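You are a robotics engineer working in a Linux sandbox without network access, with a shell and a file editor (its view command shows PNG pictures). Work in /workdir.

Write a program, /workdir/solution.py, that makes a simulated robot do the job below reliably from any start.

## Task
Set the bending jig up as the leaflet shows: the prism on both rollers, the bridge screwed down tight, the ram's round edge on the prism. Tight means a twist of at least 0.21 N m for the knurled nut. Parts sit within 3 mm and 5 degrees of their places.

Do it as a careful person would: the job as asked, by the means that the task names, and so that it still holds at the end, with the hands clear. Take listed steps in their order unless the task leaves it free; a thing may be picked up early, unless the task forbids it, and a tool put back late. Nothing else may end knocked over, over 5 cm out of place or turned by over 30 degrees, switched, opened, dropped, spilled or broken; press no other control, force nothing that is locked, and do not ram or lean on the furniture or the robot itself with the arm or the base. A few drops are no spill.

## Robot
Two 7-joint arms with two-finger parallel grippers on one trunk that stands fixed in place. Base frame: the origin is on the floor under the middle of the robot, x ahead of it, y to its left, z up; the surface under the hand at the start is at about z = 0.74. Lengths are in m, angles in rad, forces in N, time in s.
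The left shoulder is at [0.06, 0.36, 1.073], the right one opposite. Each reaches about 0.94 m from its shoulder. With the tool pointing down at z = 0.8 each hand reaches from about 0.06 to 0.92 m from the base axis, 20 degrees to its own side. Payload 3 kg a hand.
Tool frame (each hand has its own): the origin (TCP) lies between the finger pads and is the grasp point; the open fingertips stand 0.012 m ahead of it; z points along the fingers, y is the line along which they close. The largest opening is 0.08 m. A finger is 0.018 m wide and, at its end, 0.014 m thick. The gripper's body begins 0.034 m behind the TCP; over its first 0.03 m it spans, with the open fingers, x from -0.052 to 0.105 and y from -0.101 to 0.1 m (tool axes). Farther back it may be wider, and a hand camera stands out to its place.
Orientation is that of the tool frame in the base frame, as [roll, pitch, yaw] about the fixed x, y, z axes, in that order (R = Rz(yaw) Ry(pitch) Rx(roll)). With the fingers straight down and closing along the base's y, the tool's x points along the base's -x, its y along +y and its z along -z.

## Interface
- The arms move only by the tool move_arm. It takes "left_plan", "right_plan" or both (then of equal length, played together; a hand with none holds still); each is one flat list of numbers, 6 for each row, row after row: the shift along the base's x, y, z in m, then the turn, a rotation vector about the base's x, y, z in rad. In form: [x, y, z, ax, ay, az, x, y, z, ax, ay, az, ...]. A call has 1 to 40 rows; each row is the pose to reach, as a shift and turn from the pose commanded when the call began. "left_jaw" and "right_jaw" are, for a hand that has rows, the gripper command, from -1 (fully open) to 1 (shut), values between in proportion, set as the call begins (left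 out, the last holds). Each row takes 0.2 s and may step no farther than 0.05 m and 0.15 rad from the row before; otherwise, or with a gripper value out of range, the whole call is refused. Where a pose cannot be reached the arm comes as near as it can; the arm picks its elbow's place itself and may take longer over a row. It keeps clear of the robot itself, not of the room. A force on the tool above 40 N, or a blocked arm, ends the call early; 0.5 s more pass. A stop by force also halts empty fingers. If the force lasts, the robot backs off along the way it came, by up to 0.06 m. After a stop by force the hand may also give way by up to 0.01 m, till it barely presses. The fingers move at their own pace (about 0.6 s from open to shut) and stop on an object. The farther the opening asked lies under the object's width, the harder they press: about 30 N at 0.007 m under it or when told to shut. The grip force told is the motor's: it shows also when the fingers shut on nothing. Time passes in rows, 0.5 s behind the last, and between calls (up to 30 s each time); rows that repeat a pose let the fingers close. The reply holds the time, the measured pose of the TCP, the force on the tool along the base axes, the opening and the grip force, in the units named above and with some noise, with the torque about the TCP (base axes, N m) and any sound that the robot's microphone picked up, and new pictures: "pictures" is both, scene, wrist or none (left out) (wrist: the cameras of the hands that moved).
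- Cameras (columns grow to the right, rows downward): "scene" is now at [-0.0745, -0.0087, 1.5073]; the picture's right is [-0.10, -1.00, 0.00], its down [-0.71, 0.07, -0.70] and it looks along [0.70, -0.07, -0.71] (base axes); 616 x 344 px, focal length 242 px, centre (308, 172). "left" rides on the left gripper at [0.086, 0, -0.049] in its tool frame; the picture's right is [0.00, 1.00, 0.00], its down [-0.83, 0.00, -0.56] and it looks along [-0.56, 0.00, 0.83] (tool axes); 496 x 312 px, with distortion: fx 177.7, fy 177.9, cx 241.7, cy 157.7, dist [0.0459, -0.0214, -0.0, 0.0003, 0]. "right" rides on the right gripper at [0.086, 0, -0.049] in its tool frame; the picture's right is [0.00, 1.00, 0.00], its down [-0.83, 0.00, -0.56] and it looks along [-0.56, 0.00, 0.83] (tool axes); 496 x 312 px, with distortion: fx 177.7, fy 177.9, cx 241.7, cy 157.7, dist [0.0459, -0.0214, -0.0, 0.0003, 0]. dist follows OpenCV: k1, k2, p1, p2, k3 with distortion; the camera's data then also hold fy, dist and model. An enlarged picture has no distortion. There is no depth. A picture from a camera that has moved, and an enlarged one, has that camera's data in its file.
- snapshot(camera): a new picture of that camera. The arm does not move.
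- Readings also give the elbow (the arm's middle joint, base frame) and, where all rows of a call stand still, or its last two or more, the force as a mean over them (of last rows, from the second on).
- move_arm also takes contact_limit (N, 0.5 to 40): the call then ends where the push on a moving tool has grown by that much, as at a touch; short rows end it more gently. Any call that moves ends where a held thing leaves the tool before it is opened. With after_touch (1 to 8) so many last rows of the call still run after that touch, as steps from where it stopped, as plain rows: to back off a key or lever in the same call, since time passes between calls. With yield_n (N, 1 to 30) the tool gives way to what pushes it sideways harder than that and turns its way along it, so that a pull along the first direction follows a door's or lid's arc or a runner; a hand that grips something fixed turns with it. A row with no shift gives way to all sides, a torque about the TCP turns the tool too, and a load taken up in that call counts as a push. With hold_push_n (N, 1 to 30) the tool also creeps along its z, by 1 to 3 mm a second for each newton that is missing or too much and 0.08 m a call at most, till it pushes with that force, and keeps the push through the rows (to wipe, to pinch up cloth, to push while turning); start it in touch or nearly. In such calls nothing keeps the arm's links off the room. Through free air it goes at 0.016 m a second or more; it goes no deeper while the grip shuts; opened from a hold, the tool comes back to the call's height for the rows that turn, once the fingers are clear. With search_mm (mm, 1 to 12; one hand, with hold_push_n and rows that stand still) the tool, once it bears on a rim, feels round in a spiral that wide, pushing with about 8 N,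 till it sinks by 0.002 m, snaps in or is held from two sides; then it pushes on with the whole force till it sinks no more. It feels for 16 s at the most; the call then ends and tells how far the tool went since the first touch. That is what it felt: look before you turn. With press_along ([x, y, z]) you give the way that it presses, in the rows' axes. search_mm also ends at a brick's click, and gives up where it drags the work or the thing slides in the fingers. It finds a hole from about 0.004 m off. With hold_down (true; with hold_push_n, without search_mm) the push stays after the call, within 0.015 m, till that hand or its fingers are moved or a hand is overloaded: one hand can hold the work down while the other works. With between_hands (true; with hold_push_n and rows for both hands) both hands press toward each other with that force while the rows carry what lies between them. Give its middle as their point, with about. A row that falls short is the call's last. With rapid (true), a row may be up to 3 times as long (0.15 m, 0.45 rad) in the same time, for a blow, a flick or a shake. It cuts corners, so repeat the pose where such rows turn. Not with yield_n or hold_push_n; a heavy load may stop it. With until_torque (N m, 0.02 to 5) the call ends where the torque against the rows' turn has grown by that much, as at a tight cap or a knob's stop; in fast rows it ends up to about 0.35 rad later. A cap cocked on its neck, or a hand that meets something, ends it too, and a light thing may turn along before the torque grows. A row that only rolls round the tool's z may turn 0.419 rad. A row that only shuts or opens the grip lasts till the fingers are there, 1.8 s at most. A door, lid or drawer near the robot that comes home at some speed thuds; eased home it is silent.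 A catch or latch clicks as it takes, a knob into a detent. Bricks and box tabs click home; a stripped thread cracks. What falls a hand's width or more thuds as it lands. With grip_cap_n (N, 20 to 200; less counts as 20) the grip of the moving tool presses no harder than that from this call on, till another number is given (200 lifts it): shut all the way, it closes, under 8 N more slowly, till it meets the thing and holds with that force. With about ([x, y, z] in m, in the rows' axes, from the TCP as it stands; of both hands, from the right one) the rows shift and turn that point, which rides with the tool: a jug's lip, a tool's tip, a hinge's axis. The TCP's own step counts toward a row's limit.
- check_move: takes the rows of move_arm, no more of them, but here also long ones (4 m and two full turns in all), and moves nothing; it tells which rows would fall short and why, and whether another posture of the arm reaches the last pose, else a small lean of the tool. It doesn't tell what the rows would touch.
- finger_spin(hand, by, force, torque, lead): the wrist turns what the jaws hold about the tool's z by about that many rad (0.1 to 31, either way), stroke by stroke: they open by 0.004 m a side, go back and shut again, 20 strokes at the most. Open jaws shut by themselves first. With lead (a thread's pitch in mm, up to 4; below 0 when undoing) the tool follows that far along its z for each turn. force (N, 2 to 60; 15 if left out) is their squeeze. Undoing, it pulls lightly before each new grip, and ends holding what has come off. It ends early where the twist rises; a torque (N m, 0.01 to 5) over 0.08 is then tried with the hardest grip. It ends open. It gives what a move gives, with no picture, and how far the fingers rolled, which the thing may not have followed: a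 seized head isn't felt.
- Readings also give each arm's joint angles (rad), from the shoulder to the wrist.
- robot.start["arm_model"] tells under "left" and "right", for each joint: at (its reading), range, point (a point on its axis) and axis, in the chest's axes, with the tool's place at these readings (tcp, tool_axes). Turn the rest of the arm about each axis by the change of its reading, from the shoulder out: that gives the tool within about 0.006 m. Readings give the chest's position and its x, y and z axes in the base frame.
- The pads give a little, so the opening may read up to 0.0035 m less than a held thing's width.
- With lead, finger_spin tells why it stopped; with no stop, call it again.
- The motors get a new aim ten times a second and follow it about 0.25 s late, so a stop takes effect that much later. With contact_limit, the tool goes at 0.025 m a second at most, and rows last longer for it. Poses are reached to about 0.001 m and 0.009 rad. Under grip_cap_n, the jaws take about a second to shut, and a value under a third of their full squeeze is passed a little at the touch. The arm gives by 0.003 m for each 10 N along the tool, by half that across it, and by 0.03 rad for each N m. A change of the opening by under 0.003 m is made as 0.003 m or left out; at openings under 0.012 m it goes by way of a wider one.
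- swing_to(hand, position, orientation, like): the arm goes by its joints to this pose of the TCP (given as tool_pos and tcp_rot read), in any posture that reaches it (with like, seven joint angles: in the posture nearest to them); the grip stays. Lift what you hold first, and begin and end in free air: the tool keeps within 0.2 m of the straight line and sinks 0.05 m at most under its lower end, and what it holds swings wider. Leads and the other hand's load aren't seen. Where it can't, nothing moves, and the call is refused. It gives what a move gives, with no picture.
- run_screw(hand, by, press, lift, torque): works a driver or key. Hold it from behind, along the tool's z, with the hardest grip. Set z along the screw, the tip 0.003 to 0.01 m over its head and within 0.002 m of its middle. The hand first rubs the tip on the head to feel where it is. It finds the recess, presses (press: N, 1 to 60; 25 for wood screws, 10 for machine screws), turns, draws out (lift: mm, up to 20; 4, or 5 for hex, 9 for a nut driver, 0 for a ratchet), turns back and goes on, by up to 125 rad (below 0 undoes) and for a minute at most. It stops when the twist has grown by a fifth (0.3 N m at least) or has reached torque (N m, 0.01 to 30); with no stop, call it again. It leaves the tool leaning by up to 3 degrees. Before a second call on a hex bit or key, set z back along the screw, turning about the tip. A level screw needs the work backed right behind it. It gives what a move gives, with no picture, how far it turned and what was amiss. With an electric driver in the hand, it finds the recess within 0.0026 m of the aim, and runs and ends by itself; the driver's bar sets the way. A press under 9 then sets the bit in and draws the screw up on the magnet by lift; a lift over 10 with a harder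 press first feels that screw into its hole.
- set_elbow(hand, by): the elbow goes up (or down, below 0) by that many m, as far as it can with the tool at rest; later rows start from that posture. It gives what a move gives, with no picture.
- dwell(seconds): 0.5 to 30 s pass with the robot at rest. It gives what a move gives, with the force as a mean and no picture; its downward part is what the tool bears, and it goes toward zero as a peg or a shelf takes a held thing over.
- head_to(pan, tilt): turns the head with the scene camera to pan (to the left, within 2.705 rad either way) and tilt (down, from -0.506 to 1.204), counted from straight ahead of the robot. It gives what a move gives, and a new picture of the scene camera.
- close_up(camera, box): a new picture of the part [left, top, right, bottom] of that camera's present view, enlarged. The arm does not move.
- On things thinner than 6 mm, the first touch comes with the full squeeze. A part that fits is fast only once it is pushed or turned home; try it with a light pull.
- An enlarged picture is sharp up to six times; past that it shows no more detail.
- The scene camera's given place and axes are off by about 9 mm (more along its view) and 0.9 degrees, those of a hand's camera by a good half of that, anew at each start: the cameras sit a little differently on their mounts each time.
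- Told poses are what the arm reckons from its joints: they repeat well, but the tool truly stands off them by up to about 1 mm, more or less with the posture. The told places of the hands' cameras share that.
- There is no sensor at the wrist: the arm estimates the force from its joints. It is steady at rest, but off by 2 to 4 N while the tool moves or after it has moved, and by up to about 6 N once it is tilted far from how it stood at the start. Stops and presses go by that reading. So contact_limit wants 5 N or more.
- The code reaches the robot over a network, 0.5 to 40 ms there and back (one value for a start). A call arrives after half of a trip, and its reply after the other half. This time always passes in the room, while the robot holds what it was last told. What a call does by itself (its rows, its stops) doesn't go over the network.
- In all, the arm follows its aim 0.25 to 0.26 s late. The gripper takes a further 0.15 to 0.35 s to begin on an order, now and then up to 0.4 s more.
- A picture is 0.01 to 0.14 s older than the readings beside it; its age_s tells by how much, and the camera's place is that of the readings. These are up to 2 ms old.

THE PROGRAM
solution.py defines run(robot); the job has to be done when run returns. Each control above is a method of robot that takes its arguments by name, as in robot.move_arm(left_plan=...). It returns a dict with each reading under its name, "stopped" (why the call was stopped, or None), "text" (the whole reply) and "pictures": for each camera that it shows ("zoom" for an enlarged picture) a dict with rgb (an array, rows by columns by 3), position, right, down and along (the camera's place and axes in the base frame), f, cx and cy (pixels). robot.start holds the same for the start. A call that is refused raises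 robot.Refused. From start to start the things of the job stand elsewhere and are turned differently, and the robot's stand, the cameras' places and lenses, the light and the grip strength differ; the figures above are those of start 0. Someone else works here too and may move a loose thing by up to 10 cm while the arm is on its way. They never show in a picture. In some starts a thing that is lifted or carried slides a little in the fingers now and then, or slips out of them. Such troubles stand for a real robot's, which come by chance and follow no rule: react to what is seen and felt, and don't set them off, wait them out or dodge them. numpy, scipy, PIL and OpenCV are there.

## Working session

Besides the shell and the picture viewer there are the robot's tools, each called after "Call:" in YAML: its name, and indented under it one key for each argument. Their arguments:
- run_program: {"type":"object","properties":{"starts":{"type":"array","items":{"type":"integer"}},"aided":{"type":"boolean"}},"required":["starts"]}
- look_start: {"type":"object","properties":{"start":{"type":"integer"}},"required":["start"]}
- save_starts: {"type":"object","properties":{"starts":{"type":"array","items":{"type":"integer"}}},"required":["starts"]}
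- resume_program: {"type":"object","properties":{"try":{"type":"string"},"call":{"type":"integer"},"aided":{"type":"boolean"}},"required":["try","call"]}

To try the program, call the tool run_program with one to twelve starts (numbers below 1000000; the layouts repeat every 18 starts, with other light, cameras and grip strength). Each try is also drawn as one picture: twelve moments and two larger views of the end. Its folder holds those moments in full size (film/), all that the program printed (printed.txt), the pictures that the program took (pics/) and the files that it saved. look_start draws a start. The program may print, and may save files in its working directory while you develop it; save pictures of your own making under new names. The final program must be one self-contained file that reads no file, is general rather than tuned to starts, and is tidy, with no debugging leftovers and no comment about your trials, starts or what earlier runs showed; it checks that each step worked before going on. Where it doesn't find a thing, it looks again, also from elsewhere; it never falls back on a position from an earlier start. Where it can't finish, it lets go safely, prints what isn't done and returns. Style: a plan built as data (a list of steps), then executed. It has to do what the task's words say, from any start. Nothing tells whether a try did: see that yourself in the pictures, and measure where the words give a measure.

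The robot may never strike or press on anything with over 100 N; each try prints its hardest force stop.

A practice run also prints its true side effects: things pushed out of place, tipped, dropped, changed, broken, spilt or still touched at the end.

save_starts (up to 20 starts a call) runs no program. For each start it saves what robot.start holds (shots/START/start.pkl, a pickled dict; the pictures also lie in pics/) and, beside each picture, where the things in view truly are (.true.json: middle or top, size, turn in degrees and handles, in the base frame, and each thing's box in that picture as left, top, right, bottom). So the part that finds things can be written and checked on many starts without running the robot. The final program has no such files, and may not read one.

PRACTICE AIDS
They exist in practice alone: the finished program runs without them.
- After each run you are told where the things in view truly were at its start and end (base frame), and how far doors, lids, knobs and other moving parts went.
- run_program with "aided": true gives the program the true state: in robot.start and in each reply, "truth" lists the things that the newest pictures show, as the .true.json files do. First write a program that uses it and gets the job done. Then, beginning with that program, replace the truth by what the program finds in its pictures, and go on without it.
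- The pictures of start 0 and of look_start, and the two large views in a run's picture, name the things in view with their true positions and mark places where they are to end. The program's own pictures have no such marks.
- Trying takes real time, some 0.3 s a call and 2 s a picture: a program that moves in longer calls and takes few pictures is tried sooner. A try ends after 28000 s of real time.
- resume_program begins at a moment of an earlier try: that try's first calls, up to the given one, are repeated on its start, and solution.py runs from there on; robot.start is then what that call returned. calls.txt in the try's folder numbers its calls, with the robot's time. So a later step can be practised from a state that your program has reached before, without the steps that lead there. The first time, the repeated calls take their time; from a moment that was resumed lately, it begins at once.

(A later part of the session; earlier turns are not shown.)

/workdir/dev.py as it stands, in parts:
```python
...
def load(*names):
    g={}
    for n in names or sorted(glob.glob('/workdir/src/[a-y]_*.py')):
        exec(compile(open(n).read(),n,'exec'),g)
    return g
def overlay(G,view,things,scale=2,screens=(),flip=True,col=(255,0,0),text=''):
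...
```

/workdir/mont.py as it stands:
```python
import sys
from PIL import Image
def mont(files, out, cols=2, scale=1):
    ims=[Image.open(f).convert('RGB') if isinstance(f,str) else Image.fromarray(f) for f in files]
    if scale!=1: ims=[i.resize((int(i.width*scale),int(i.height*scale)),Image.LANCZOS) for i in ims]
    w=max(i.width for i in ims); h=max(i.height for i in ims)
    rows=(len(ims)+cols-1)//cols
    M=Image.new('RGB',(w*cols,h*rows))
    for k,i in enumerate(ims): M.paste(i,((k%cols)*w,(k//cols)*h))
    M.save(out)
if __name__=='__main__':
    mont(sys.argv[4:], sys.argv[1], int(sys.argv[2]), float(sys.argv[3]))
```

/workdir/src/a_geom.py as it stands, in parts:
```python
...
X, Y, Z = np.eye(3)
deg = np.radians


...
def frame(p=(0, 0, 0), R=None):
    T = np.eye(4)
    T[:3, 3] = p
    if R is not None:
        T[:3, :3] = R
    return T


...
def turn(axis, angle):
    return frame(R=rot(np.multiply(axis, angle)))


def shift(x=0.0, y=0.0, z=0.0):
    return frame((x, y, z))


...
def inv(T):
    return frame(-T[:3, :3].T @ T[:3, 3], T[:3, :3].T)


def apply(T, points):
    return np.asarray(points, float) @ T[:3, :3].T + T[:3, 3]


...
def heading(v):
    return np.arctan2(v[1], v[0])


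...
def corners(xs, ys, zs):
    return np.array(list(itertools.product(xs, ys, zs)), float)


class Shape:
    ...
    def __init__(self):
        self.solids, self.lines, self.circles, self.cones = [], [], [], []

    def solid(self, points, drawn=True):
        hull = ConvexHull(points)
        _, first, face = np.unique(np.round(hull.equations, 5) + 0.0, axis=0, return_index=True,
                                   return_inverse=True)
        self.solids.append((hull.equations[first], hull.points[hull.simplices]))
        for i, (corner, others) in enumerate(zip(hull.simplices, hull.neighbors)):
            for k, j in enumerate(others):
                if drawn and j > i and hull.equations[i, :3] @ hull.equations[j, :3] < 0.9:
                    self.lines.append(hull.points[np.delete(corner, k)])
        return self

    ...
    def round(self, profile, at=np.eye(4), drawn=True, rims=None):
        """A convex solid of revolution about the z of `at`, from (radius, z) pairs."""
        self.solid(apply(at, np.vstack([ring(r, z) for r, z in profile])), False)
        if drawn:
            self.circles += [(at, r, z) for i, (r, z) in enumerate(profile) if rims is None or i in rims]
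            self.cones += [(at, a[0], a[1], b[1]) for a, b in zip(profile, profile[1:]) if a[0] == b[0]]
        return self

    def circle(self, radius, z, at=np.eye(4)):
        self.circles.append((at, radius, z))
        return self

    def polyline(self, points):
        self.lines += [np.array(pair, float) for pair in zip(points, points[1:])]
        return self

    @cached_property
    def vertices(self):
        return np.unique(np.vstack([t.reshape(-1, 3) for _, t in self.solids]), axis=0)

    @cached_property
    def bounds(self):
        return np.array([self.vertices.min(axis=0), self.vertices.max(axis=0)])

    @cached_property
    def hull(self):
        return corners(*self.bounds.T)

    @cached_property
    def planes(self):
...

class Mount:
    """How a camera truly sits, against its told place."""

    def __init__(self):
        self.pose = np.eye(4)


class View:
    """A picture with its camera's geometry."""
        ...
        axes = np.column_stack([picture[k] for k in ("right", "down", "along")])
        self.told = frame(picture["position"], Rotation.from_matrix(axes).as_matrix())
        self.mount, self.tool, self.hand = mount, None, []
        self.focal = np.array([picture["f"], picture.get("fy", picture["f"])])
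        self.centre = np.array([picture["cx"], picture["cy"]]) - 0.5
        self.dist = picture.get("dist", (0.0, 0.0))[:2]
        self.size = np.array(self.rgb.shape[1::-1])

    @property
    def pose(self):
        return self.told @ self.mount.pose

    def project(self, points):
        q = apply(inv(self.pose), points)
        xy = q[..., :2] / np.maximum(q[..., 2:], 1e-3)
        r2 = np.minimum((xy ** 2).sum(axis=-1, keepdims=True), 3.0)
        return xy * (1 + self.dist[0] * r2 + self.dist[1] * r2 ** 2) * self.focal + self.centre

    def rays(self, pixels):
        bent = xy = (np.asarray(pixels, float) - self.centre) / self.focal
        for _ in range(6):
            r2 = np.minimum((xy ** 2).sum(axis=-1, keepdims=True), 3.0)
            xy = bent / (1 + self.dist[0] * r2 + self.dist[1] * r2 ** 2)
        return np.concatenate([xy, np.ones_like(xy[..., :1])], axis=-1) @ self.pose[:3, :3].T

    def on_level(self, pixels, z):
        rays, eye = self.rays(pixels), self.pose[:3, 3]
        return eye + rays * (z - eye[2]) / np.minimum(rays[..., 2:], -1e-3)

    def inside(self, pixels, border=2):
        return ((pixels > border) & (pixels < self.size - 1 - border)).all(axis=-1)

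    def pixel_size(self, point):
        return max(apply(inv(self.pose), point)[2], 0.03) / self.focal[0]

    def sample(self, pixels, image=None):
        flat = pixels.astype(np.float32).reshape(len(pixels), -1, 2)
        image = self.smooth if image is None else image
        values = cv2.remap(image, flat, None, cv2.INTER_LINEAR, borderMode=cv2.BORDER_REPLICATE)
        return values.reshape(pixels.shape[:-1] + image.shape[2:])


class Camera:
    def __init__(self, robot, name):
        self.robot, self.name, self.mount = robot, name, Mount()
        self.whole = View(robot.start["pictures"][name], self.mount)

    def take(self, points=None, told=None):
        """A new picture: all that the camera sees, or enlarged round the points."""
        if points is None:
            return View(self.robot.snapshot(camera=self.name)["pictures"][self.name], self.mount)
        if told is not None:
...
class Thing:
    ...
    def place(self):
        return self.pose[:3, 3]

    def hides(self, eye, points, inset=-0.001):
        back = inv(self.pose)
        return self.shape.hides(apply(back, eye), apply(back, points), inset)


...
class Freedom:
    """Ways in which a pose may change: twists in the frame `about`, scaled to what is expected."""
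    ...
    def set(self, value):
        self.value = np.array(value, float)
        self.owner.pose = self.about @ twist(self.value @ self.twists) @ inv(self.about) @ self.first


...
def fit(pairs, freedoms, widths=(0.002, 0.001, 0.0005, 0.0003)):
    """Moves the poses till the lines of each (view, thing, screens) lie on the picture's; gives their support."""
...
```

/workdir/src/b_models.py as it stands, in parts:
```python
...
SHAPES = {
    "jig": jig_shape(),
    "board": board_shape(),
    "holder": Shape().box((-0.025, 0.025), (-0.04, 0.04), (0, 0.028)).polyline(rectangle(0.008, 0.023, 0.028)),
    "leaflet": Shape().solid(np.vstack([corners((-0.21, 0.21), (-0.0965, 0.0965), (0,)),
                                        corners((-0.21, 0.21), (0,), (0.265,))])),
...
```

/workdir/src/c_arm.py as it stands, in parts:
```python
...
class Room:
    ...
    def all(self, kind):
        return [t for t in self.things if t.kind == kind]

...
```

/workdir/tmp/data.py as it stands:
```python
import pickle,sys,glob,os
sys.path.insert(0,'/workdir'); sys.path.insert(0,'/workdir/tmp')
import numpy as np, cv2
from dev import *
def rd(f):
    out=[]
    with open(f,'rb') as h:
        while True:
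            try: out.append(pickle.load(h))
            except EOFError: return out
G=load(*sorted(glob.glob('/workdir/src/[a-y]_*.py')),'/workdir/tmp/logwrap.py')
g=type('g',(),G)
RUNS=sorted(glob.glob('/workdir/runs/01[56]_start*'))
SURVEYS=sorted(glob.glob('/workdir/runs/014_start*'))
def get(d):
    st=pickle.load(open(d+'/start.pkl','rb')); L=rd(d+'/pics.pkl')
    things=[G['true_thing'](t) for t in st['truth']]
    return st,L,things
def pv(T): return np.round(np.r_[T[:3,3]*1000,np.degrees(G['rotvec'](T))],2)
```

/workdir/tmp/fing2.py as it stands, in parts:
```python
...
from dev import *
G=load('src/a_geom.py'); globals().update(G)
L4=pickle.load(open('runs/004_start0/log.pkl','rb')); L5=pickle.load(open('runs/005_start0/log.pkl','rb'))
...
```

View /workdir/tmp/m.png

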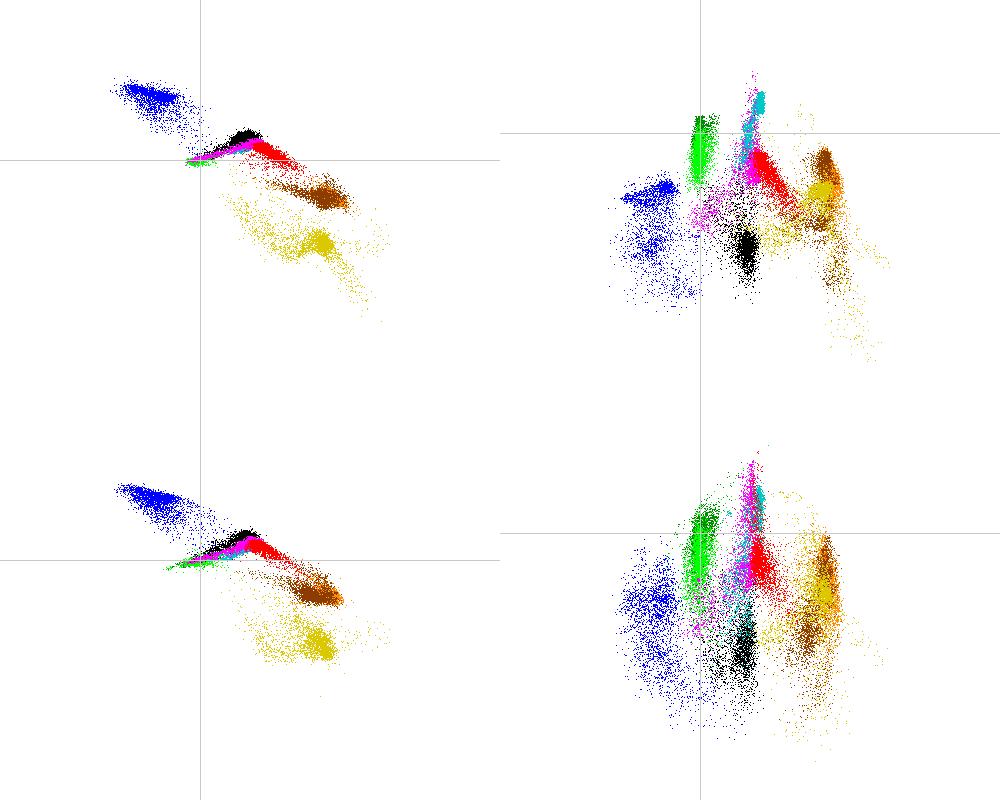

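```bash
cd /workdir && python3 - <<'E'
s=open('src/a_geom.py').read()
s=s.replace('''        self.solids.append((hull.equations[first], hull.points[hull.simplices]))
''','''        self.solids.append((hull.equations[first], hull.points[hull.simplices]))
        self.tips.append(hull.points[hull.vertices])
''').replace("self.solids, self.lines, self.circles, self.cones = [], [], [], []","self.solids, self.tips, self.lines, self.circles, self.cones = [], [], [], [], []")
s=s.replace("return np.unique(np.vstack([t.reshape(-1, 3) for _, t in self.solids]), axis=0)","return np.vstack(self.tips)")
s=s.replace('''    @cached_property
    def hull(self):''','''    @cached_property
    def middle(self):
        return self.bounds.mean(axis=0)

    @cached_property
    def hull(self):''')
s=s.replace('''class Mount:
    """How a camera truly sits, against its told place."""

    def __init__(self):
        self.pose = np.eye(4)
''','''class Mount:
    """How a camera truly sits, against its told place, and the tint that it gives the table."""

    def __init__(self):
        self.pose, self.table = np.eye(4), np.zeros(3)
''')
s=s.replace('''    def pixel_size(self, point):''','''    def tints(self, pixels):
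        """Red and blue against green, and brightness: all as logarithms, and against the table's."""
        light = np.log(self.sample(pixels) + 2)
        return light @ np.array([[1, 0, 1 / 3], [-1, -1, 1 / 3], [0, 1, 1 / 3]]) - self.mount.table

    def pixel_size(self, point):''')
s=s.replace('''    def __init__(self, robot, name):
        self.robot, self.name, self.mount = robot, name, Mount()
        self.whole = View(robot.start["pictures"][name], self.mount)
''','''    def __init__(self, robot, name):
        self.robot, self.name, self.mount = robot, name, Mount()
        self.whole = View(robot.start["pictures"][name], self.mount)
        pixels = self.whole.project(corners(np.linspace(*AREA[:, 0], 60), np.linspace(*AREA[:, 1], 100), (LEVEL,)))
        tints = self.whole.tints(pixels[self.whole.inside(pixels)])
        pallor = tints[:, 0] + tints[:, 1]
        self.mount.table = np.median(tints[pallor < np.percentile(pallor, 15) + 0.05], axis=0)
''')
s=s.replace('''deg = np.radians
''','''LEVEL = 0.74
AREA = np.array([[0.3, -0.56], [1.04, 0.56]])
deg = np.radians
''')
s=s.replace('''    def hides(self, eye, points, inset=-0.001):''','''    @property
    def middle(self):
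        return apply(self.pose, self.shape.middle)

    @property
    def hull(self):
        return apply(self.pose, self.shape.hull)

    def at(self, pose):
        return Thing(self.kind, self.shape, pose)

    def distance(self, points):
        return self.shape.distance(apply(inv(self.pose), points))

    def hides(self, eye, points, inset=-0.001):''')
open('src/a_geom.py','w').write(s)
E
cat > src/c_find.py <<'E'


# ---------------------------------------------------------------- finding things

TINTS = {"table": (0, 0, -0.1), "grey": (0.135, 0.075, -0.1), "dark": (0.115, 0.1, -0.7),
         "wood": (0.31, -0.18, -0.35), "brass": (0.28, -0.42, -0.4), "blue": (-0.1, 0.29, -0.5)}
COLOUR = {"jig": "dark", "leaflet": "grey", "board": "wood", "holder": "wood", "prism": "grey", "bridge": "blue",
          "ram": "grey", "nut": "brass", "roller": "grey"}
ON_TABLE = (0.01, 0.01, 0, 0, 0, 0.2)


def lying(kind, pose=np.eye(4)):
    """The pose moved so that the thing's middle is over the origin and its lowest point at zero."""
    shape = SHAPES[kind]
    return shift(*-apply(pose, shape.middle)[:2], -apply(pose, shape.vertices)[:, 2].min()) @ pose


# The ways in which each thing rests on a level top, and the turn about the vertical after which it looks the same.
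LIES = {kind: [(lying(kind), np.pi)] for kind in SHAPES}
LIES["board"] = [(lying("board"), 2 * np.pi)]
LIES["nut"] = [(lying("nut"), 0.0)]
LIES["ram"] = [(lying("ram", turn(Y, deg(85))), 2 * np.pi)]


class Chart:
    """A view's colours laid out on a level plane."""

    def __init__(self, view, z, low, high, step):
        self.eye, self.z, self.low, self.step = view.pose[:3, 3], z, low, step
        x, y = np.meshgrid(*(np.arange(a, b, step) for a, b in zip(low, high)))
        self.points = np.dstack([x, y, np.full_like(x, z)])
        pixels = view.project(self.points)
        self.unseen = ~view.inside(pixels, 1)
        off = (view.tints(pixels)[:, :, None] - np.array(list(TINTS.values()))) / (0.05, 0.05, 0.22)
        likely = np.exp(-0.5 * np.minimum((off ** 2).sum(axis=-1), 100))
        self.shares = dict(zip(TINTS, np.moveaxis(likely / likely.sum(axis=-1, keepdims=True), -1, 0)))

    def cover(self, thing, floor=-np.inf, low=None, size=None):
        """The cells that a thing covers as seen from the eye, counting what of it stands over the floor."""
        mask = np.zeros(size or self.unseen.shape, np.uint8)
        for tips in thing.shape.tips:
            p = apply(thing.pose, tips)
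            if p[:, 2].max() > floor:
                drop = self.eye[2] - np.clip(p[:, 2:], floor, self.eye[2] - 0.005)
                flat = self.eye[:2] + (p[:, :2] - self.eye[:2]) * (self.eye[2] - self.z) / drop
                cells = np.clip((flat - (self.low if low is None else low)) / self.step, -3e4, 3e4)
                cv2.fillConvexPoly(mask, cv2.convexHull(np.int32(cells * 16)), 1, shift=4)
        return mask

    def evidence(self, colour, screens):
        """How surely each cell has the colour; hidden cells are left open."""
        share, hidden = self.shares[colour].copy(), self.unseen.copy()
        for screen in screens:
            covered = cv2.dilate(self.cover(screen, self.z), np.ones((3, 3))) > 0
            hidden |= covered
            if COLOUR.get(screen.kind, colour) == colour or screen.kind == "leaflet" or (screen.kind, colour) == ("jig", "grey"):
                share[covered] = 0
        share[self.unseen] = 0
        return share.astype(np.float32), np.maximum(share, 0.4 * hidden).astype(np.float32)


def matches(view, kind, lie, period, area, screens):
    """Poses of a thing on the table whose silhouette fits the view's colours, each with a score up to one."""
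    thing = Thing(kind, SHAPES[kind], shift(z=LEVEL) @ lie)
    span = np.sort(np.ptp(thing.hull, axis=0)[:2])
    step = np.clip(np.sqrt(span.prod()) / 24, 0.0012, 0.005)
    low, high = np.maximum(area[0] - span[1], AREA[0] - 0.03), np.minimum(area[1] + span[1], AREA[1] + 0.03)
    if (high - low).min() < 4 * step:
        return []
    chart = Chart(view, LEVEL + min(thing.middle[2] - LEVEL, 0.02), low, high, step)
    share, evidence = chart.evidence(COLOUR[kind], screens)
    half, play = int((0.62 * np.hypot(*span) + thing.shape.bounds[1, 2] * 0.5) / step) + 5, int(0.4 * span[1] / step) + 2
    padded = cv2.copyMakeBorder(evidence, *[half + play] * 4, cv2.BORDER_CONSTANT, value=0.4)
    mass, found = cv2.GaussianBlur(share, (0, 0), 0.3 * np.sqrt(span.prod()) / step), []
    for _ in range(4):
        _, peak, _, (i, j) = cv2.minMaxLoc(mass)
        if peak < 0.15:
            break
        cv2.circle(mass, (i, j), int(0.7 * span[1] / step), 0, -1)
        seed, window = chart.points[j, i, :2], padded[j:j + 2 * (half + play) + 1, i:i + 2 * (half + play) + 1]
        row = []
        for yaw in np.arange(0, max(period, 0.01), np.pi / 24):
            pose = shift(*seed) @ turn(Z, yaw) @ thing.pose
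            inside = chart.cover(thing.at(pose), low=seed - half * step, size=(2 * half + 1,) * 2).astype(np.float32)
            rim = cv2.dilate(inside, np.ones((9, 9))) - inside
            scores = cv2.matchTemplate(window, inside / inside.sum() - rim / max(rim.sum(), 1), cv2.TM_CCORR)
            _, score, _, at = cv2.minMaxLoc(scores)
            row.append((score, shift(*(np.array(at) - play) * step) @ pose))
        found += [(score, thing.at(pose)) for k, (score, pose) in enumerate(row)
                  if score >= max(row[(k + d) % len(row)][0] for d in range(-3, 4))]
    return found


def settle(thing, eye, others):
    """Moves a thing along the line of sight till it stands on the others instead of in them."""
    way = eye - thing.middle
    for _ in range(40):
        skin = apply(thing.pose, thing.shape.skin)
        if all(other.distance(skin).min() > -0.0006 for other in others):
            return
        thing.pose = shift(*way * 0.001 / way[2]) @ thing.pose


def on_table(thing):
    return Freedom(thing, ON_TABLE, frame(thing.middle))


def search(view, kind, others, area=AREA):
    """The things of a kind that a view shows in an area, each with its merit, the likeliest first."""
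    screens, found = others + view.hand, []
    tries = [m for lie, period in LIES[kind] for m in matches(view, kind, lie, period, area, screens)]
    tries.sort(key=lambda m: -m[0])
    for score, thing in tries[:6]:
        if score > max(0.25, tries[0][0] - 0.3):
            if kind in ("nut", "roller"):
                settle(thing, view.pose[:3, 3], [t for t in others if t.kind in ("board", "jig")])
            support = fit([(view, thing, screens)], [on_table(thing)], (0.003, 0.0015, 0.0007))[0]
            found.append((score + support, thing))
    found.sort(key=lambda m: -m[0])
    size = np.ptp(SHAPES[kind].bounds, axis=0).max()
    return [(merit, t) for k, (merit, t) in enumerate(found)
            if all(np.linalg.norm(t.middle - u.middle) > 0.5 * size for _, u in found[:k])]
E
git init -q 2>/dev/null; mv src/c_arm.py src/d_arm.py
cat > tmp/d1.py <<'E'
from data import *
import time
MM=pickle.load(open('/workdir/tmp/mounts.pkl','rb'))
ORDER=['jig','leaflet','board','holder','prism','bridge','ram','nut','roller']
def err(t,truth):
    c=[u for u in truth if u.kind==t.kind]
    if not c: return '?'
    u=min(c,key=lambda u:np.linalg.norm(u.middle-t.middle)); d=(t.middle-u.middle)*1000
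    ax={'ram':2}.get(t.kind,1); per={'board':360,'ram':360}.get(t.kind,180)
    a=(np.degrees(g.heading(t.pose[:3,ax])-g.heading(u.pose[:3,ax]))+per/2)%per-per/2
    return '%.0f/%.0f'%(np.linalg.norm(d),0 if t.kind=='nut' else a)
if __name__=='__main__':
  seen=set()
  for d in RUNS+SURVEYS:
    if d[-2:] in seen: continue
    seen.add(d[-2:])
    st,L,truth=get(d); R=type('R',(),dict(start=st)); cam=g.Camera(R,'scene')
    if len(sys.argv)>1: cam.mount.pose=MM[d]['scene']
    v=g.View([e for e in L if e['tag']=='survey'][0]['pic'],cam.mount); things=[]; out=[]; t0=time.time()
    for k in ORDER:
        f=g.search(v,k,things); n=2 if k in('nut','roller') else 1
        out.append(k[:3]+' '+' '.join('%.2f:%s'%(m,err(t,truth)) for m,t in f[:n])+(' (%.2f)'%f[n][0] if len(f)>n else ''))
        things+=[t for m,t in f[:n]]
    print(d[-2:],' | '.join(out),'%.0fs'%(time.time()-t0),flush=True)
  print([ (t['tilt'],t['yaw'],t['size']) for t in st['truth'] if 'ram' in t['name']])
E
rm -rf .git; cd tmp && OMP_NUM_THREADS=1 python3 d1.py 1
```

```text
18 jig 1.27:8/-0 | lea 1.05:3/1 | boa 1.74:0/-0 | hol 1.87:1/-0 | pri 1.82:1/0 | bri 1.83:0/-0 | ram 1.54:2/3 | nut 1.69:1/0 1.61:1/0 | rol 0.83:397/-79 0.77:475/-79 (0.63) 2s
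23 jig 1.49:0/-0 | lea 0.58:? | boa 1.49:0/-0 | hol 1.84:1/-0 | pri 1.82:0/0 | bri  | ram 0.75:470/127 (0.72) | nut 1.61:1/0 1.56:1/0 | rol 0.54:510/-86 0.54:549/-86 2s
20 jig 1.44:2/0 | lea 0.80:184/1 | boa 1.23:0/0 (0.44) | hol 1.86:1/-0 | pri 1.67:0/0 | bri 1.84:1/-0 | ram 1.01:7/-15 | nut 1.64:1/0 | rol 0.84:357/-82 2s
21 jig 1.51:0/0 | lea 1.08:? | boa 1.73:0/0 | hol 1.86:1/-0 | pri  | bri 1.85:1/0 | ram 1.80:3/1 (1.19) | nut 1.63:1/0 1.49:2/0 | rol 0.92:461/-18 0.90:434/-17 (0.88) 2s
22 jig 1.59:0/0 | lea 0.69:? | boa 1.78:0/0 | hol 1.88:0/-0 | pri 1.84:0/0 | bri 1.85:1/0 | ram  | nut 1.60:1/0 1.48:1/0 | rol 1.18:4/0 1.10:2/0 (0.78) 2s
24 jig 1.53:1/-0 | lea 1.20:? | boa 1.79:0/-0 | hol 1.87:0/-0 | pri 1.75:1/1 | bri 1.82:0/-0 | ram 1.08:827/62 (0.69) | nut 1.71:1/0 | rol 0.92:525/48 0.63:453/87 (0.48) 2s
28 jig 1.22:6/0 | lea 0.86:21/-7 | boa 1.70:0/0 | hol 1.84:0/-0 | pri 1.88:0/0 | bri 1.80:0/0 | ram 1.03:3/18 | nut 1.66:1/0 1.66:1/0 | rol 1.22:4/-2 1.12:202/-84 (1.10) 2s
29 jig 1.52:0/0 | lea 0.68:? | boa 1.75:1/-0 | hol 1.90:0/-0 | pri 0.55:348/-67 (0.54) | bri 1.54:1/-2 | ram 0.76:613/-134 | nut 1.69:1/0 1.61:1/0 | rol 1.20:3/-1 2s
31 jig 1.54:0/-0 | lea 1.30:? | boa 1.75:0/0 | hol 1.85:0/-0 (0.96) | pri 0.54:680/-56 (0.49) | bri 1.71:1/1 | ram 0.73:1047/-94 (0.66) | nut 1.67:1/0 1.65:1/0 | rol 0.88:270/-4 0.85:237/-7 (0.78) 2s
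32 jig 1.47:1/0 | lea 0.78:? | boa 1.77:0/-0 | hol 1.83:1/-0 | pri 1.75:0/-0 | bri 1.83:0/1 | ram 1.08:6/-12 | nut 1.63:2/0 1.63:1/0 | rol 1.28:4/1 1.19:5/1 (0.99) 2s
33 jig 1.14:6/-0 | lea 1.09:? | boa 1.79:0/0 | hol 1.85:1/-0 | pri 1.85:0/0 | bri 1.86:0/-0 | ram 1.61:2/-1 | nut 1.64:1/0 1.47:1/0 | rol 1.19:0/2 1.15:1/2 (0.74) 2s
34 jig 1.52:0/0 | lea 0.83:15/-6 | boa 1.74:0/0 | hol 1.85:0/-0 | pri 1.58:1/-1 | bri 1.80:0/0 | ram 1.29:7/-2 | nut 1.47:1/0 1.46:2/0 | rol 1.30:3/-1 1.26:5/-1 (1.18) 2s
19 jig 1.49:0/0 | lea 0.69:? | boa 1.72:0/0 | hol 1.88:1/-0 | pri 1.64:1/0 | bri 1.86:0/0 | ram 1.47:2/-2 | nut 1.68:1/0 1.64:1/0 | rol 1.32:1/1 1.26:1/1 (0.96) 2s
25 jig 1.53:0/-0 | lea 0.66:115/-45 | boa 1.77:0/0 | hol 1.88:1/-0 | pri 1.81:0/0 | bri 1.83:0/0 | ram 0.87:136/118 (0.74) | nut 1.71:1/0 1.68:1/0 | rol 1.33:1/-1 1.08:565/-22 (1.06) 2s
26 jig 1.52:0/0 | lea 0.63:? | boa 1.77:1/-0 | hol 1.88:1/-0 | pri 1.73:0/0 | bri 1.83:1/0 | ram 1.37:4/-8 | nut 1.73:1/0 1.61:1/0 | rol 1.33:1/-1 1.30:2/-1 (1.03) 2s
27 jig 1.52:0/0 | lea 0.76:? | boa 1.45:8/0 | hol 1.81:0/-0 | pri 1.75:0/0 | bri 1.83:0/-0 | ram 1.40:5/0 | nut 1.64:1/0 1.64:1/0 | rol 1.38:1/1 1.27:1/-0 (0.89) 2s
30 jig 1.19:7/1 | lea 0.70:? | boa 1.73:0/0 | hol 1.86:1/-0 (1.04) | pri 1.77:1/1 | bri 1.83:1/-0 | ram 1.01:9/12 | nut 1.69:1/0 1.31:10/0 | rol 1.37:2/3 1.26:2/2 2s
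35 jig 1.50:0/0 | lea 0.83:? (0.67) | boa 1.74:0/0 | hol 1.86:0/-0 (0.94) | pri 0.76:823/-25 (0.75) | bri 1.75:1/0 | ram 0.75:1064/6 | nut 1.76:1/0 | rol 1.09:614/-14 0.95:235/16 (0.88) 2s
[(84, -119.0, [0.024, 0.044, 0.077])]
```

```bash
cd /workdir && python3 - <<'E'
s=open('src/c_find.py').read()
s=s.replace('''    def cover(self, thing, floor=-np.inf, low=None, size=None):
        """The cells that a thing covers as seen from the eye, counting what of it stands over the floor."""''','''    def cover(self, thing, floor, ceiling=np.inf, low=None, size=None):
        """The cells that a thing covers as seen from the eye, counting what of it lies between two heights."""''')
s=s.replace("np.clip(p[:, 2:], floor, self.eye[2] - 0.005)","np.clip(p[:, 2:], floor, min(ceiling, self.eye[2] - 0.005))")
s=s.replace("inside = chart.cover(thing.at(pose), low=seed - half * step, size=(2 * half + 1,) * 2).astype(np.float32)",
"inside = np.float32(chart.cover(thing.at(pose), floor, LEVEL + 0.042, seed - half * step, (2 * half + 1,) * 2))")
s=s.replace("    share, evidence = chart","    floor = chart.z if kind in MIRRORING else LEVEL\n    share, evidence = chart")
s=s.replace("int((0.62 * np.hypot(*span) + thing.shape.bounds[1, 2] * 0.5) / step) + 5","int((0.55 * np.hypot(*span) + min(np.ptp(thing.hull[:, 2]), 0.04)) / step) + 5")
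s=s.replace('ON_TABLE =','MIRRORING = ("ram", "roller")\nON_TABLE =').replace('"leaflet": "grey"','"leaflet": "any"')
s=s.replace("keepdims=True), -1, 0)))\n","keepdims=True), -1, 0)))\n        self.shares[\"any\"] = 1 - self.shares[\"table\"]\n")
s=s.replace('''if COLOUR.get(screen.kind, colour) == colour or screen.kind == "leaflet" or (screen.kind, colour) == ("jig", "grey"):''','''if {colour, COLOUR.get(screen.kind, "any")} in ({colour}, {colour, "any"}, {"grey", "dark"}) or colour == "any":''')
s=s.replace("deg(85)","deg(84.5)")
open('src/c_find.py','w').write(s)
s=open('tmp/d1.py').read()
s=s.replace("    print(d[-2:]","    ims[d[-2:]]=overlay(G,v,things,1,flip=False,text=d[-2:])\n    print(d[-2:]").replace("  seen=set()","  seen=set(); ims={}")
s=s.replace("  print([ (t['tilt']","  pickle.dump(ims,open('ims.pkl','wb'))\n  0 and print([ (t['tilt']").replace(",'%.0fs'%(time.time()-t0)","")
open('tmp/d1.py','w').write(s)
E
cat > tmp/si.py <<'E'
import pickle,sys
sys.path.insert(0,'/workdir')
from mont import mont
ims=pickle.load(open('/workdir/tmp/ims.pkl','rb'))
mont([ims[k] for k in sys.argv[3:] or ims],'/workdir/tmp/m.png',int(sys.argv[1]),float(sys.argv[2]))
E
cd tmp && OMP_NUM_THREADS=1 python3 d1.py 1
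```

```text
18 jig 1.53:1/-0 | lea 1.36:5/1 (0.56) | boa 1.74:0/-0 | hol 1.87:1/-0 | pri 1.82:1/0 | bri 1.83:0/-0 | ram 1.58:1/3 | nut 1.69:1/0 1.61:1/0 | rol 0.79:397/-79 0.70:476/-79 (0.60)
23 jig 1.53:0/-0 | lea 1.30:? (0.71) | boa 1.78:0/-0 | hol 1.84:1/-0 | pri 1.82:0/0 | bri 1.80:1/0 | ram 0.79:468/127 (0.67) | nut 1.61:1/0 1.56:1/0 | rol 0.71:557/-86 0.71:509/-86
20 jig 1.55:1/0 | lea 1.33:6/-0 | boa 1.75:0/0 | hol 1.86:1/-0 (0.97) | pri 1.67:0/0 | bri 1.84:1/-0 | ram 1.32:6/-165 | nut 1.64:1/0 | rol 1.34:1/-0 1.30:2/0 (0.92)
21 jig 1.56:0/0 | lea 1.37:? (0.56) | boa 1.73:0/0 | hol 1.86:1/-0 | pri  | bri 1.86:1/0 | ram 1.81:0/1 (1.36) | nut 1.63:1/0 1.49:2/0 | rol 0.96:434/-17 0.93:461/-18 (0.92)
22 jig 1.62:0/0 | lea 1.40:? (0.52) | boa 1.78:0/0 | hol 1.88:0/-0 | pri 1.84:0/0 | bri 1.85:1/0 | ram 1.25:1/4 | nut 1.68:1/0 1.60:1/0 | rol 1.31:2/0 1.30:2/1 (0.71)
24 jig 1.60:0/-0 | lea 1.45:? (0.71) | boa 1.79:0/-0 | hol 1.87:0/-0 | pri 1.75:1/1 | bri 1.82:0/-0 | ram 1.11:827/62 (0.64) | nut 1.71:1/0 | rol 0.92:525/48 0.83:453/87 (0.49)
28 jig 1.52:0/0 | lea 1.13:7/-4 | boa 1.70:0/0 | hol 1.84:0/-0 | pri 1.88:0/0 | bri 1.80:0/0 | ram 1.18:1/9 | nut 1.66:1/0 1.66:1/0 | rol 1.32:2/-2 1.30:1/-2 (0.87)
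29 jig 1.53:0/0 | lea 1.25:? (0.61) | boa 1.75:1/-0 | hol 1.90:0/-0 | pri 1.50:1/1 (0.72) | bri 1.80:0/-0 | ram 1.71:1/1 | nut 1.69:1/0 1.61:1/0 | rol 1.32:3/-1 1.29:2/-1 (0.60)
31 jig 1.55:0/-0 | lea 1.41:? | boa 1.75:0/0 | hol 1.85:0/-0 (0.96) | pri 0.56:681/-56 (0.49) | bri 1.71:1/1 | ram 0.66:1009/-86 (0.60) | nut 1.67:1/0 1.65:1/0 | rol 1.09:312/-9 0.85:237/-7 (0.75)
32 jig 1.50:0/0 | lea 1.60:? | boa 1.77:0/-0 | hol 1.83:1/-0 | pri 1.75:0/-0 | bri 1.83:0/1 | ram 1.58:1/-3 | nut 1.63:1/0 1.63:1/0 | rol 1.33:5/0 1.18:1/0 (0.96)
33 jig 1.49:0/0 | lea 1.53:? | boa 1.79:0/0 | hol 1.85:1/-0 | pri 1.85:0/0 | bri 1.86:0/-0 | ram 1.76:2/-1 | nut 1.64:1/0 1.47:1/0 | rol 1.32:2/2 1.22:0/2 (0.76)
34 jig 1.55:0/0 | lea 1.39:4/0 (0.57) | boa 1.74:0/0 | hol 1.85:0/-0 | pri 1.58:1/-1 | bri 1.80:0/0 | ram 1.59:0/-1 | nut 1.47:1/0 1.46:2/0 | rol 1.38:1/-1 1.33:3/-1 (1.02)
19 jig 1.52:0/0 | lea 1.30:? (0.85) | boa 1.72:0/0 | hol 1.88:1/-0 | pri 1.64:1/0 | bri 1.86:0/0 | ram 1.60:1/-2 | nut 1.68:1/0 1.64:1/0 | rol 1.50:2/1 1.39:3/1 (0.89)
25 jig 1.55:0/-0 | lea 1.40:6/0 | boa 1.77:0/0 | hol 1.88:1/-0 | pri 1.81:0/0 | bri 1.83:0/0 | ram 1.67:1/-2 | nut 1.71:1/0 1.68:1/0 | rol 1.50:3/-1 1.46:2/-1 (0.49)
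26 jig 1.56:0/0 | lea 1.31:? (0.75) | boa 1.77:1/-0 | hol 1.88:1/-0 | pri 1.73:0/0 | bri 1.83:1/0 | ram 1.46:2/-8 | nut 1.73:1/0 1.61:1/0 | rol 1.36:1/-1 1.33:2/-1 (1.02)
27 jig 1.55:0/0 | lea 1.58:? (0.81) | boa 1.45:8/0 | hol 1.81:0/-0 | pri 1.75:0/0 | bri 1.86:0/-0 | ram 1.68:2/0 | nut 1.64:1/0 1.64:1/0 | rol 1.51:3/1 1.37:2/0 (0.85)
30 jig 1.48:5/-0 | lea 1.49:? (0.62) | boa 1.73:0/0 | hol 1.86:1/-0 (1.04) | pri 1.77:1/1 | bri 1.83:1/-0 | ram 1.37:3/-3 | nut 1.69:1/0 1.31:10/0 | rol 1.40:2/3 1.30:3/2 (0.69)
35 jig 1.52:0/0 | lea 1.41:? | boa 1.74:0/0 | hol 1.86:0/-0 (0.94) | pri 0.77:652/-17 (0.76) | bri 1.75:1/0 | ram 0.76:1067/-61 (0.66) | nut 1.76:1/0 | rol 1.09:139/-68 0.91:235/16 (0.88)
```

```bash
cd /workdir/tmp && python3 si.py 2 1 18 23 20 21 24 31 35 27
```

```text
(no output)
```

View /workdir/tmp/m.png

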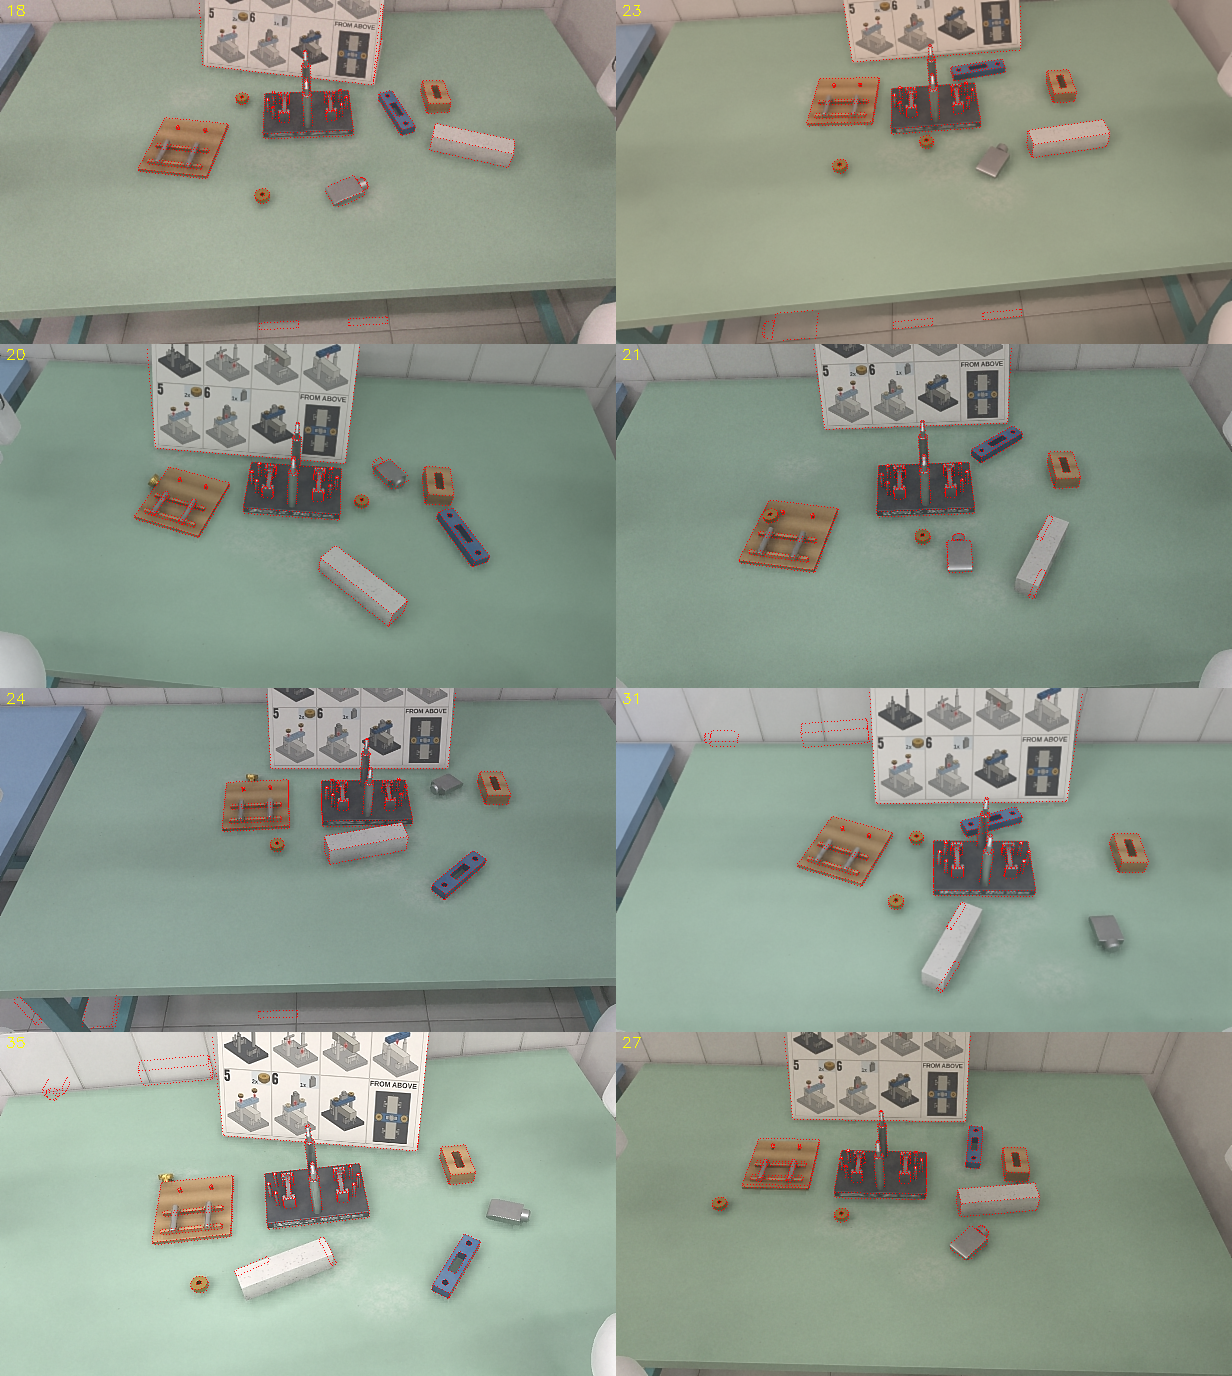

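```bash
cd /workdir && python3 - <<'E'
s=open('src/c_find.py').read()
s=s.replace('''def matches(view, kind, lie, period, area, screens):''','''def table_top(view):
    """The low and high corners of the table's top, within the arms' range."""
    chart = Chart(view, LEVEL, *RANGE, 0.008)
    green = cv2.morphologyEx(np.uint8(chart.shares["table"] > 0.5) * ~chart.unseen, cv2.MORPH_OPEN, np.ones((7, 7)))
    return np.percentile(chart.points[green > 0][:, :2], [1.5, 98.5], axis=0)


def matches(view, kind, lie, period, area, screens):''')
s=s.replace('''    low, high = np.maximum(area[0] - span[1], AREA[0] - 0.03), np.minimum(area[1] + span[1], AREA[1] + 0.03)
    if (high - low).min() < 4 * step:
        return []
    chart = Chart(view, LEVEL + min(thing.middle[2] - LEVEL, 0.02), low, high, step)''','''    chart = Chart(view, LEVEL + min(thing.middle[2] - LEVEL, 0.02), *area, step)''')
s=s.replace("def search(view, kind, others, area=AREA):","def search(view, kind, others, area):")
open('src/c_find.py','w').write(s)
s=open('src/a_geom.py').read()
s=s.replace("AREA = np.array([[0.3, -0.56], [1.04, 0.56]])","RANGE = np.array([[0.2, -0.62], [1.12, 0.62]])").replace("AREA[","RANGE[")
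open('src/a_geom.py','w').write(s)
s=open('tmp/d1.py').read()
s=s.replace("    for k in ORDER:","    area=g.table_top(v); out.append(str(np.round(area.ravel()*100).astype(int)))\n    for k in ORDER:").replace("g.search(v,k,things)","g.search(v,k,things,area)")
s=s.replace("out.append(k[:3]+' '+","(k in('lea','prism','ram','nut','roller')) and out.append(k[:3]+' '+")
open('tmp/d1.py','w').write(s)
E
cd tmp && OMP_NUM_THREADS=1 python3 d1.py 1; cat > d2.py <<'E'
from data import *
MM=pickle.load(open('/workdir/tmp/mounts.pkl','rb'))
ims=[]
for d in [RUNS[2],RUNS[5],SURVEYS[-1],SURVEYS[-2]]:
    st,L,truth=get(d); R=type('R',(),dict(start=st)); cam=g.Camera(R,'scene'); cam.mount.pose=MM[d]['scene']
    v=g.View([e for e in L if e['tag']=='survey'][0]['pic'],cam.mount)
    n=max([t for t in truth if t.kind=='nut'],key=lambda t:t.middle[2]); c=n.middle[:2]
    print([(t['tilt'],t['yaw']) for t in st['truth'] if 'nut' in t['name']])
    ch=g.Chart(v,0.7475,c-0.04,c+0.04,0.0004)
    ims.append(v.sample(v.project(ch.points)).astype(np.uint8))
    ims.append((np.dstack([ch.shares['brass'],ch.shares['table'],ch.shares['wood']])*255).astype(np.uint8))
mont(ims,'m.png',4,1)
E
python3 d2.py
```

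```text
18 [ 33 -60 111  59] | pri 1.83:1/0 | ram 1.59:2/3 | nut 1.69:1/0 1.62:2/0 | rol 1.29:3/4 1.28:2/-4 (0.65)
23 [ 33 -60 111  60] | pri 1.80:0/0 | ram 1.74:2/-0 | nut 1.60:1/0 1.57:1/0 | rol 1.24:2/-3 1.24:3/-3 (0.59)
20 [ 25 -60 106  60] | pri 1.64:1/0 | ram 1.29:5/-165 (0.79) | nut 1.64:1/0 | rol 1.34:1/-0 1.25:2/0 (0.80)
21 [ 26 -60 106  59] | pri 1.68:2/1 | ram 1.78:0/1 | nut 1.63:1/0 1.49:2/0 | rol 1.41:2/-3 1.27:3/-2 (0.65)
22 [ 26 -60 106  60] | pri 1.83:0/0 | ram 1.41:1/3 | nut 1.68:1/0 1.60:1/0 | rol 1.31:2/0 1.30:2/1 (0.74)
24 [ 33 -60 111  56] | pri 1.75:1/1 | ram 1.34:1/8 | nut 1.71:1/0 | rol 1.46:3/-2 1.28:2/-3 (0.46)
28 [ 27 -60 106  59] | pri 1.89:0/0 | ram 1.35:1/9 | nut 1.66:1/0 1.66:1/0 | rol 1.32:2/-2 1.29:2/-2 (0.84)
29 [ 27 -60 106  60] | pri 1.46:1/1 (0.71) | ram 1.71:2/0 | nut 1.68:1/0 1.66:2/0 | rol 1.32:3/-1 1.24:2/-1 (0.69)
31 [ 28 -60 102  56] | pri 1.79:0/0 | ram 1.42:0/2 | nut 1.65:1/0 1.65:1/0 | rol 1.38:3/-1 1.22:2/-2 (0.62)
32 [ 28 -60 110  60] | pri 1.74:0/-0 | ram 1.52:1/-3 | nut 1.68:1/0 1.58:1/0 | rol 1.39:3/1 1.37:2/0 (0.77)
33 [ 28 -60 110  59] | pri 1.85:0/0 | ram 1.72:2/-1 | nut 1.63:1/0 1.47:1/0 | rol 1.43:3/2 1.27:1/1 (0.48)
34 [ 28 -60 110  60] | pri 1.57:0/-1 | ram 1.59:0/-1 | nut 1.52:1/0 1.46:2/0 | rol 1.38:1/-1 1.34:2/-1 (0.65)
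19 [ 28 -60 110  60] | pri 1.61:1/0 | ram 1.56:2/3 | nut 1.64:1/0 1.63:1/0 | rol 1.39:2/1 1.39:2/1 (0.57)
25 [ 27 -60 106  60] | pri 1.80:1/0 | ram 1.61:1/-1 | nut 1.70:1/0 1.67:1/0 | rol 1.45:2/-1 1.41:1/-1 (0.58)
26 [ 28 -60 110  60] | pri 1.73:1/0 | ram 1.44:2/-8 | nut 1.73:1/0 1.61:1/0 | rol 1.46:3/-1 1.40:2/-1 (0.89)
27 [ 28 -56 110  60] | pri 1.75:0/0 | ram 1.77:2/0 | nut 1.64:1/0 1.64:1/0 | rol 1.50:2/0 1.37:2/-0 (0.58)
30 [ 29 -60 110  60] | pri 1.79:1/1 | ram 1.51:1/-3 | nut 1.69:1/0 1.31:10/0 | rol 1.40:2/3 1.30:3/2 (0.73)
35 [ 24 -60 102  58] | pri 1.80:0/-0 | ram 1.48:1/5 | nut 1.76:1/0 | rol 1.43:2/1 1.29:2/1 (1.11)
[(53, 175.0), (0, 94.0)]
[(38, -76.0), (0, 93.0)]
[(44, -84.0), (0, 128.0)]
[(0, 116.0), (11, 47.0)]
```

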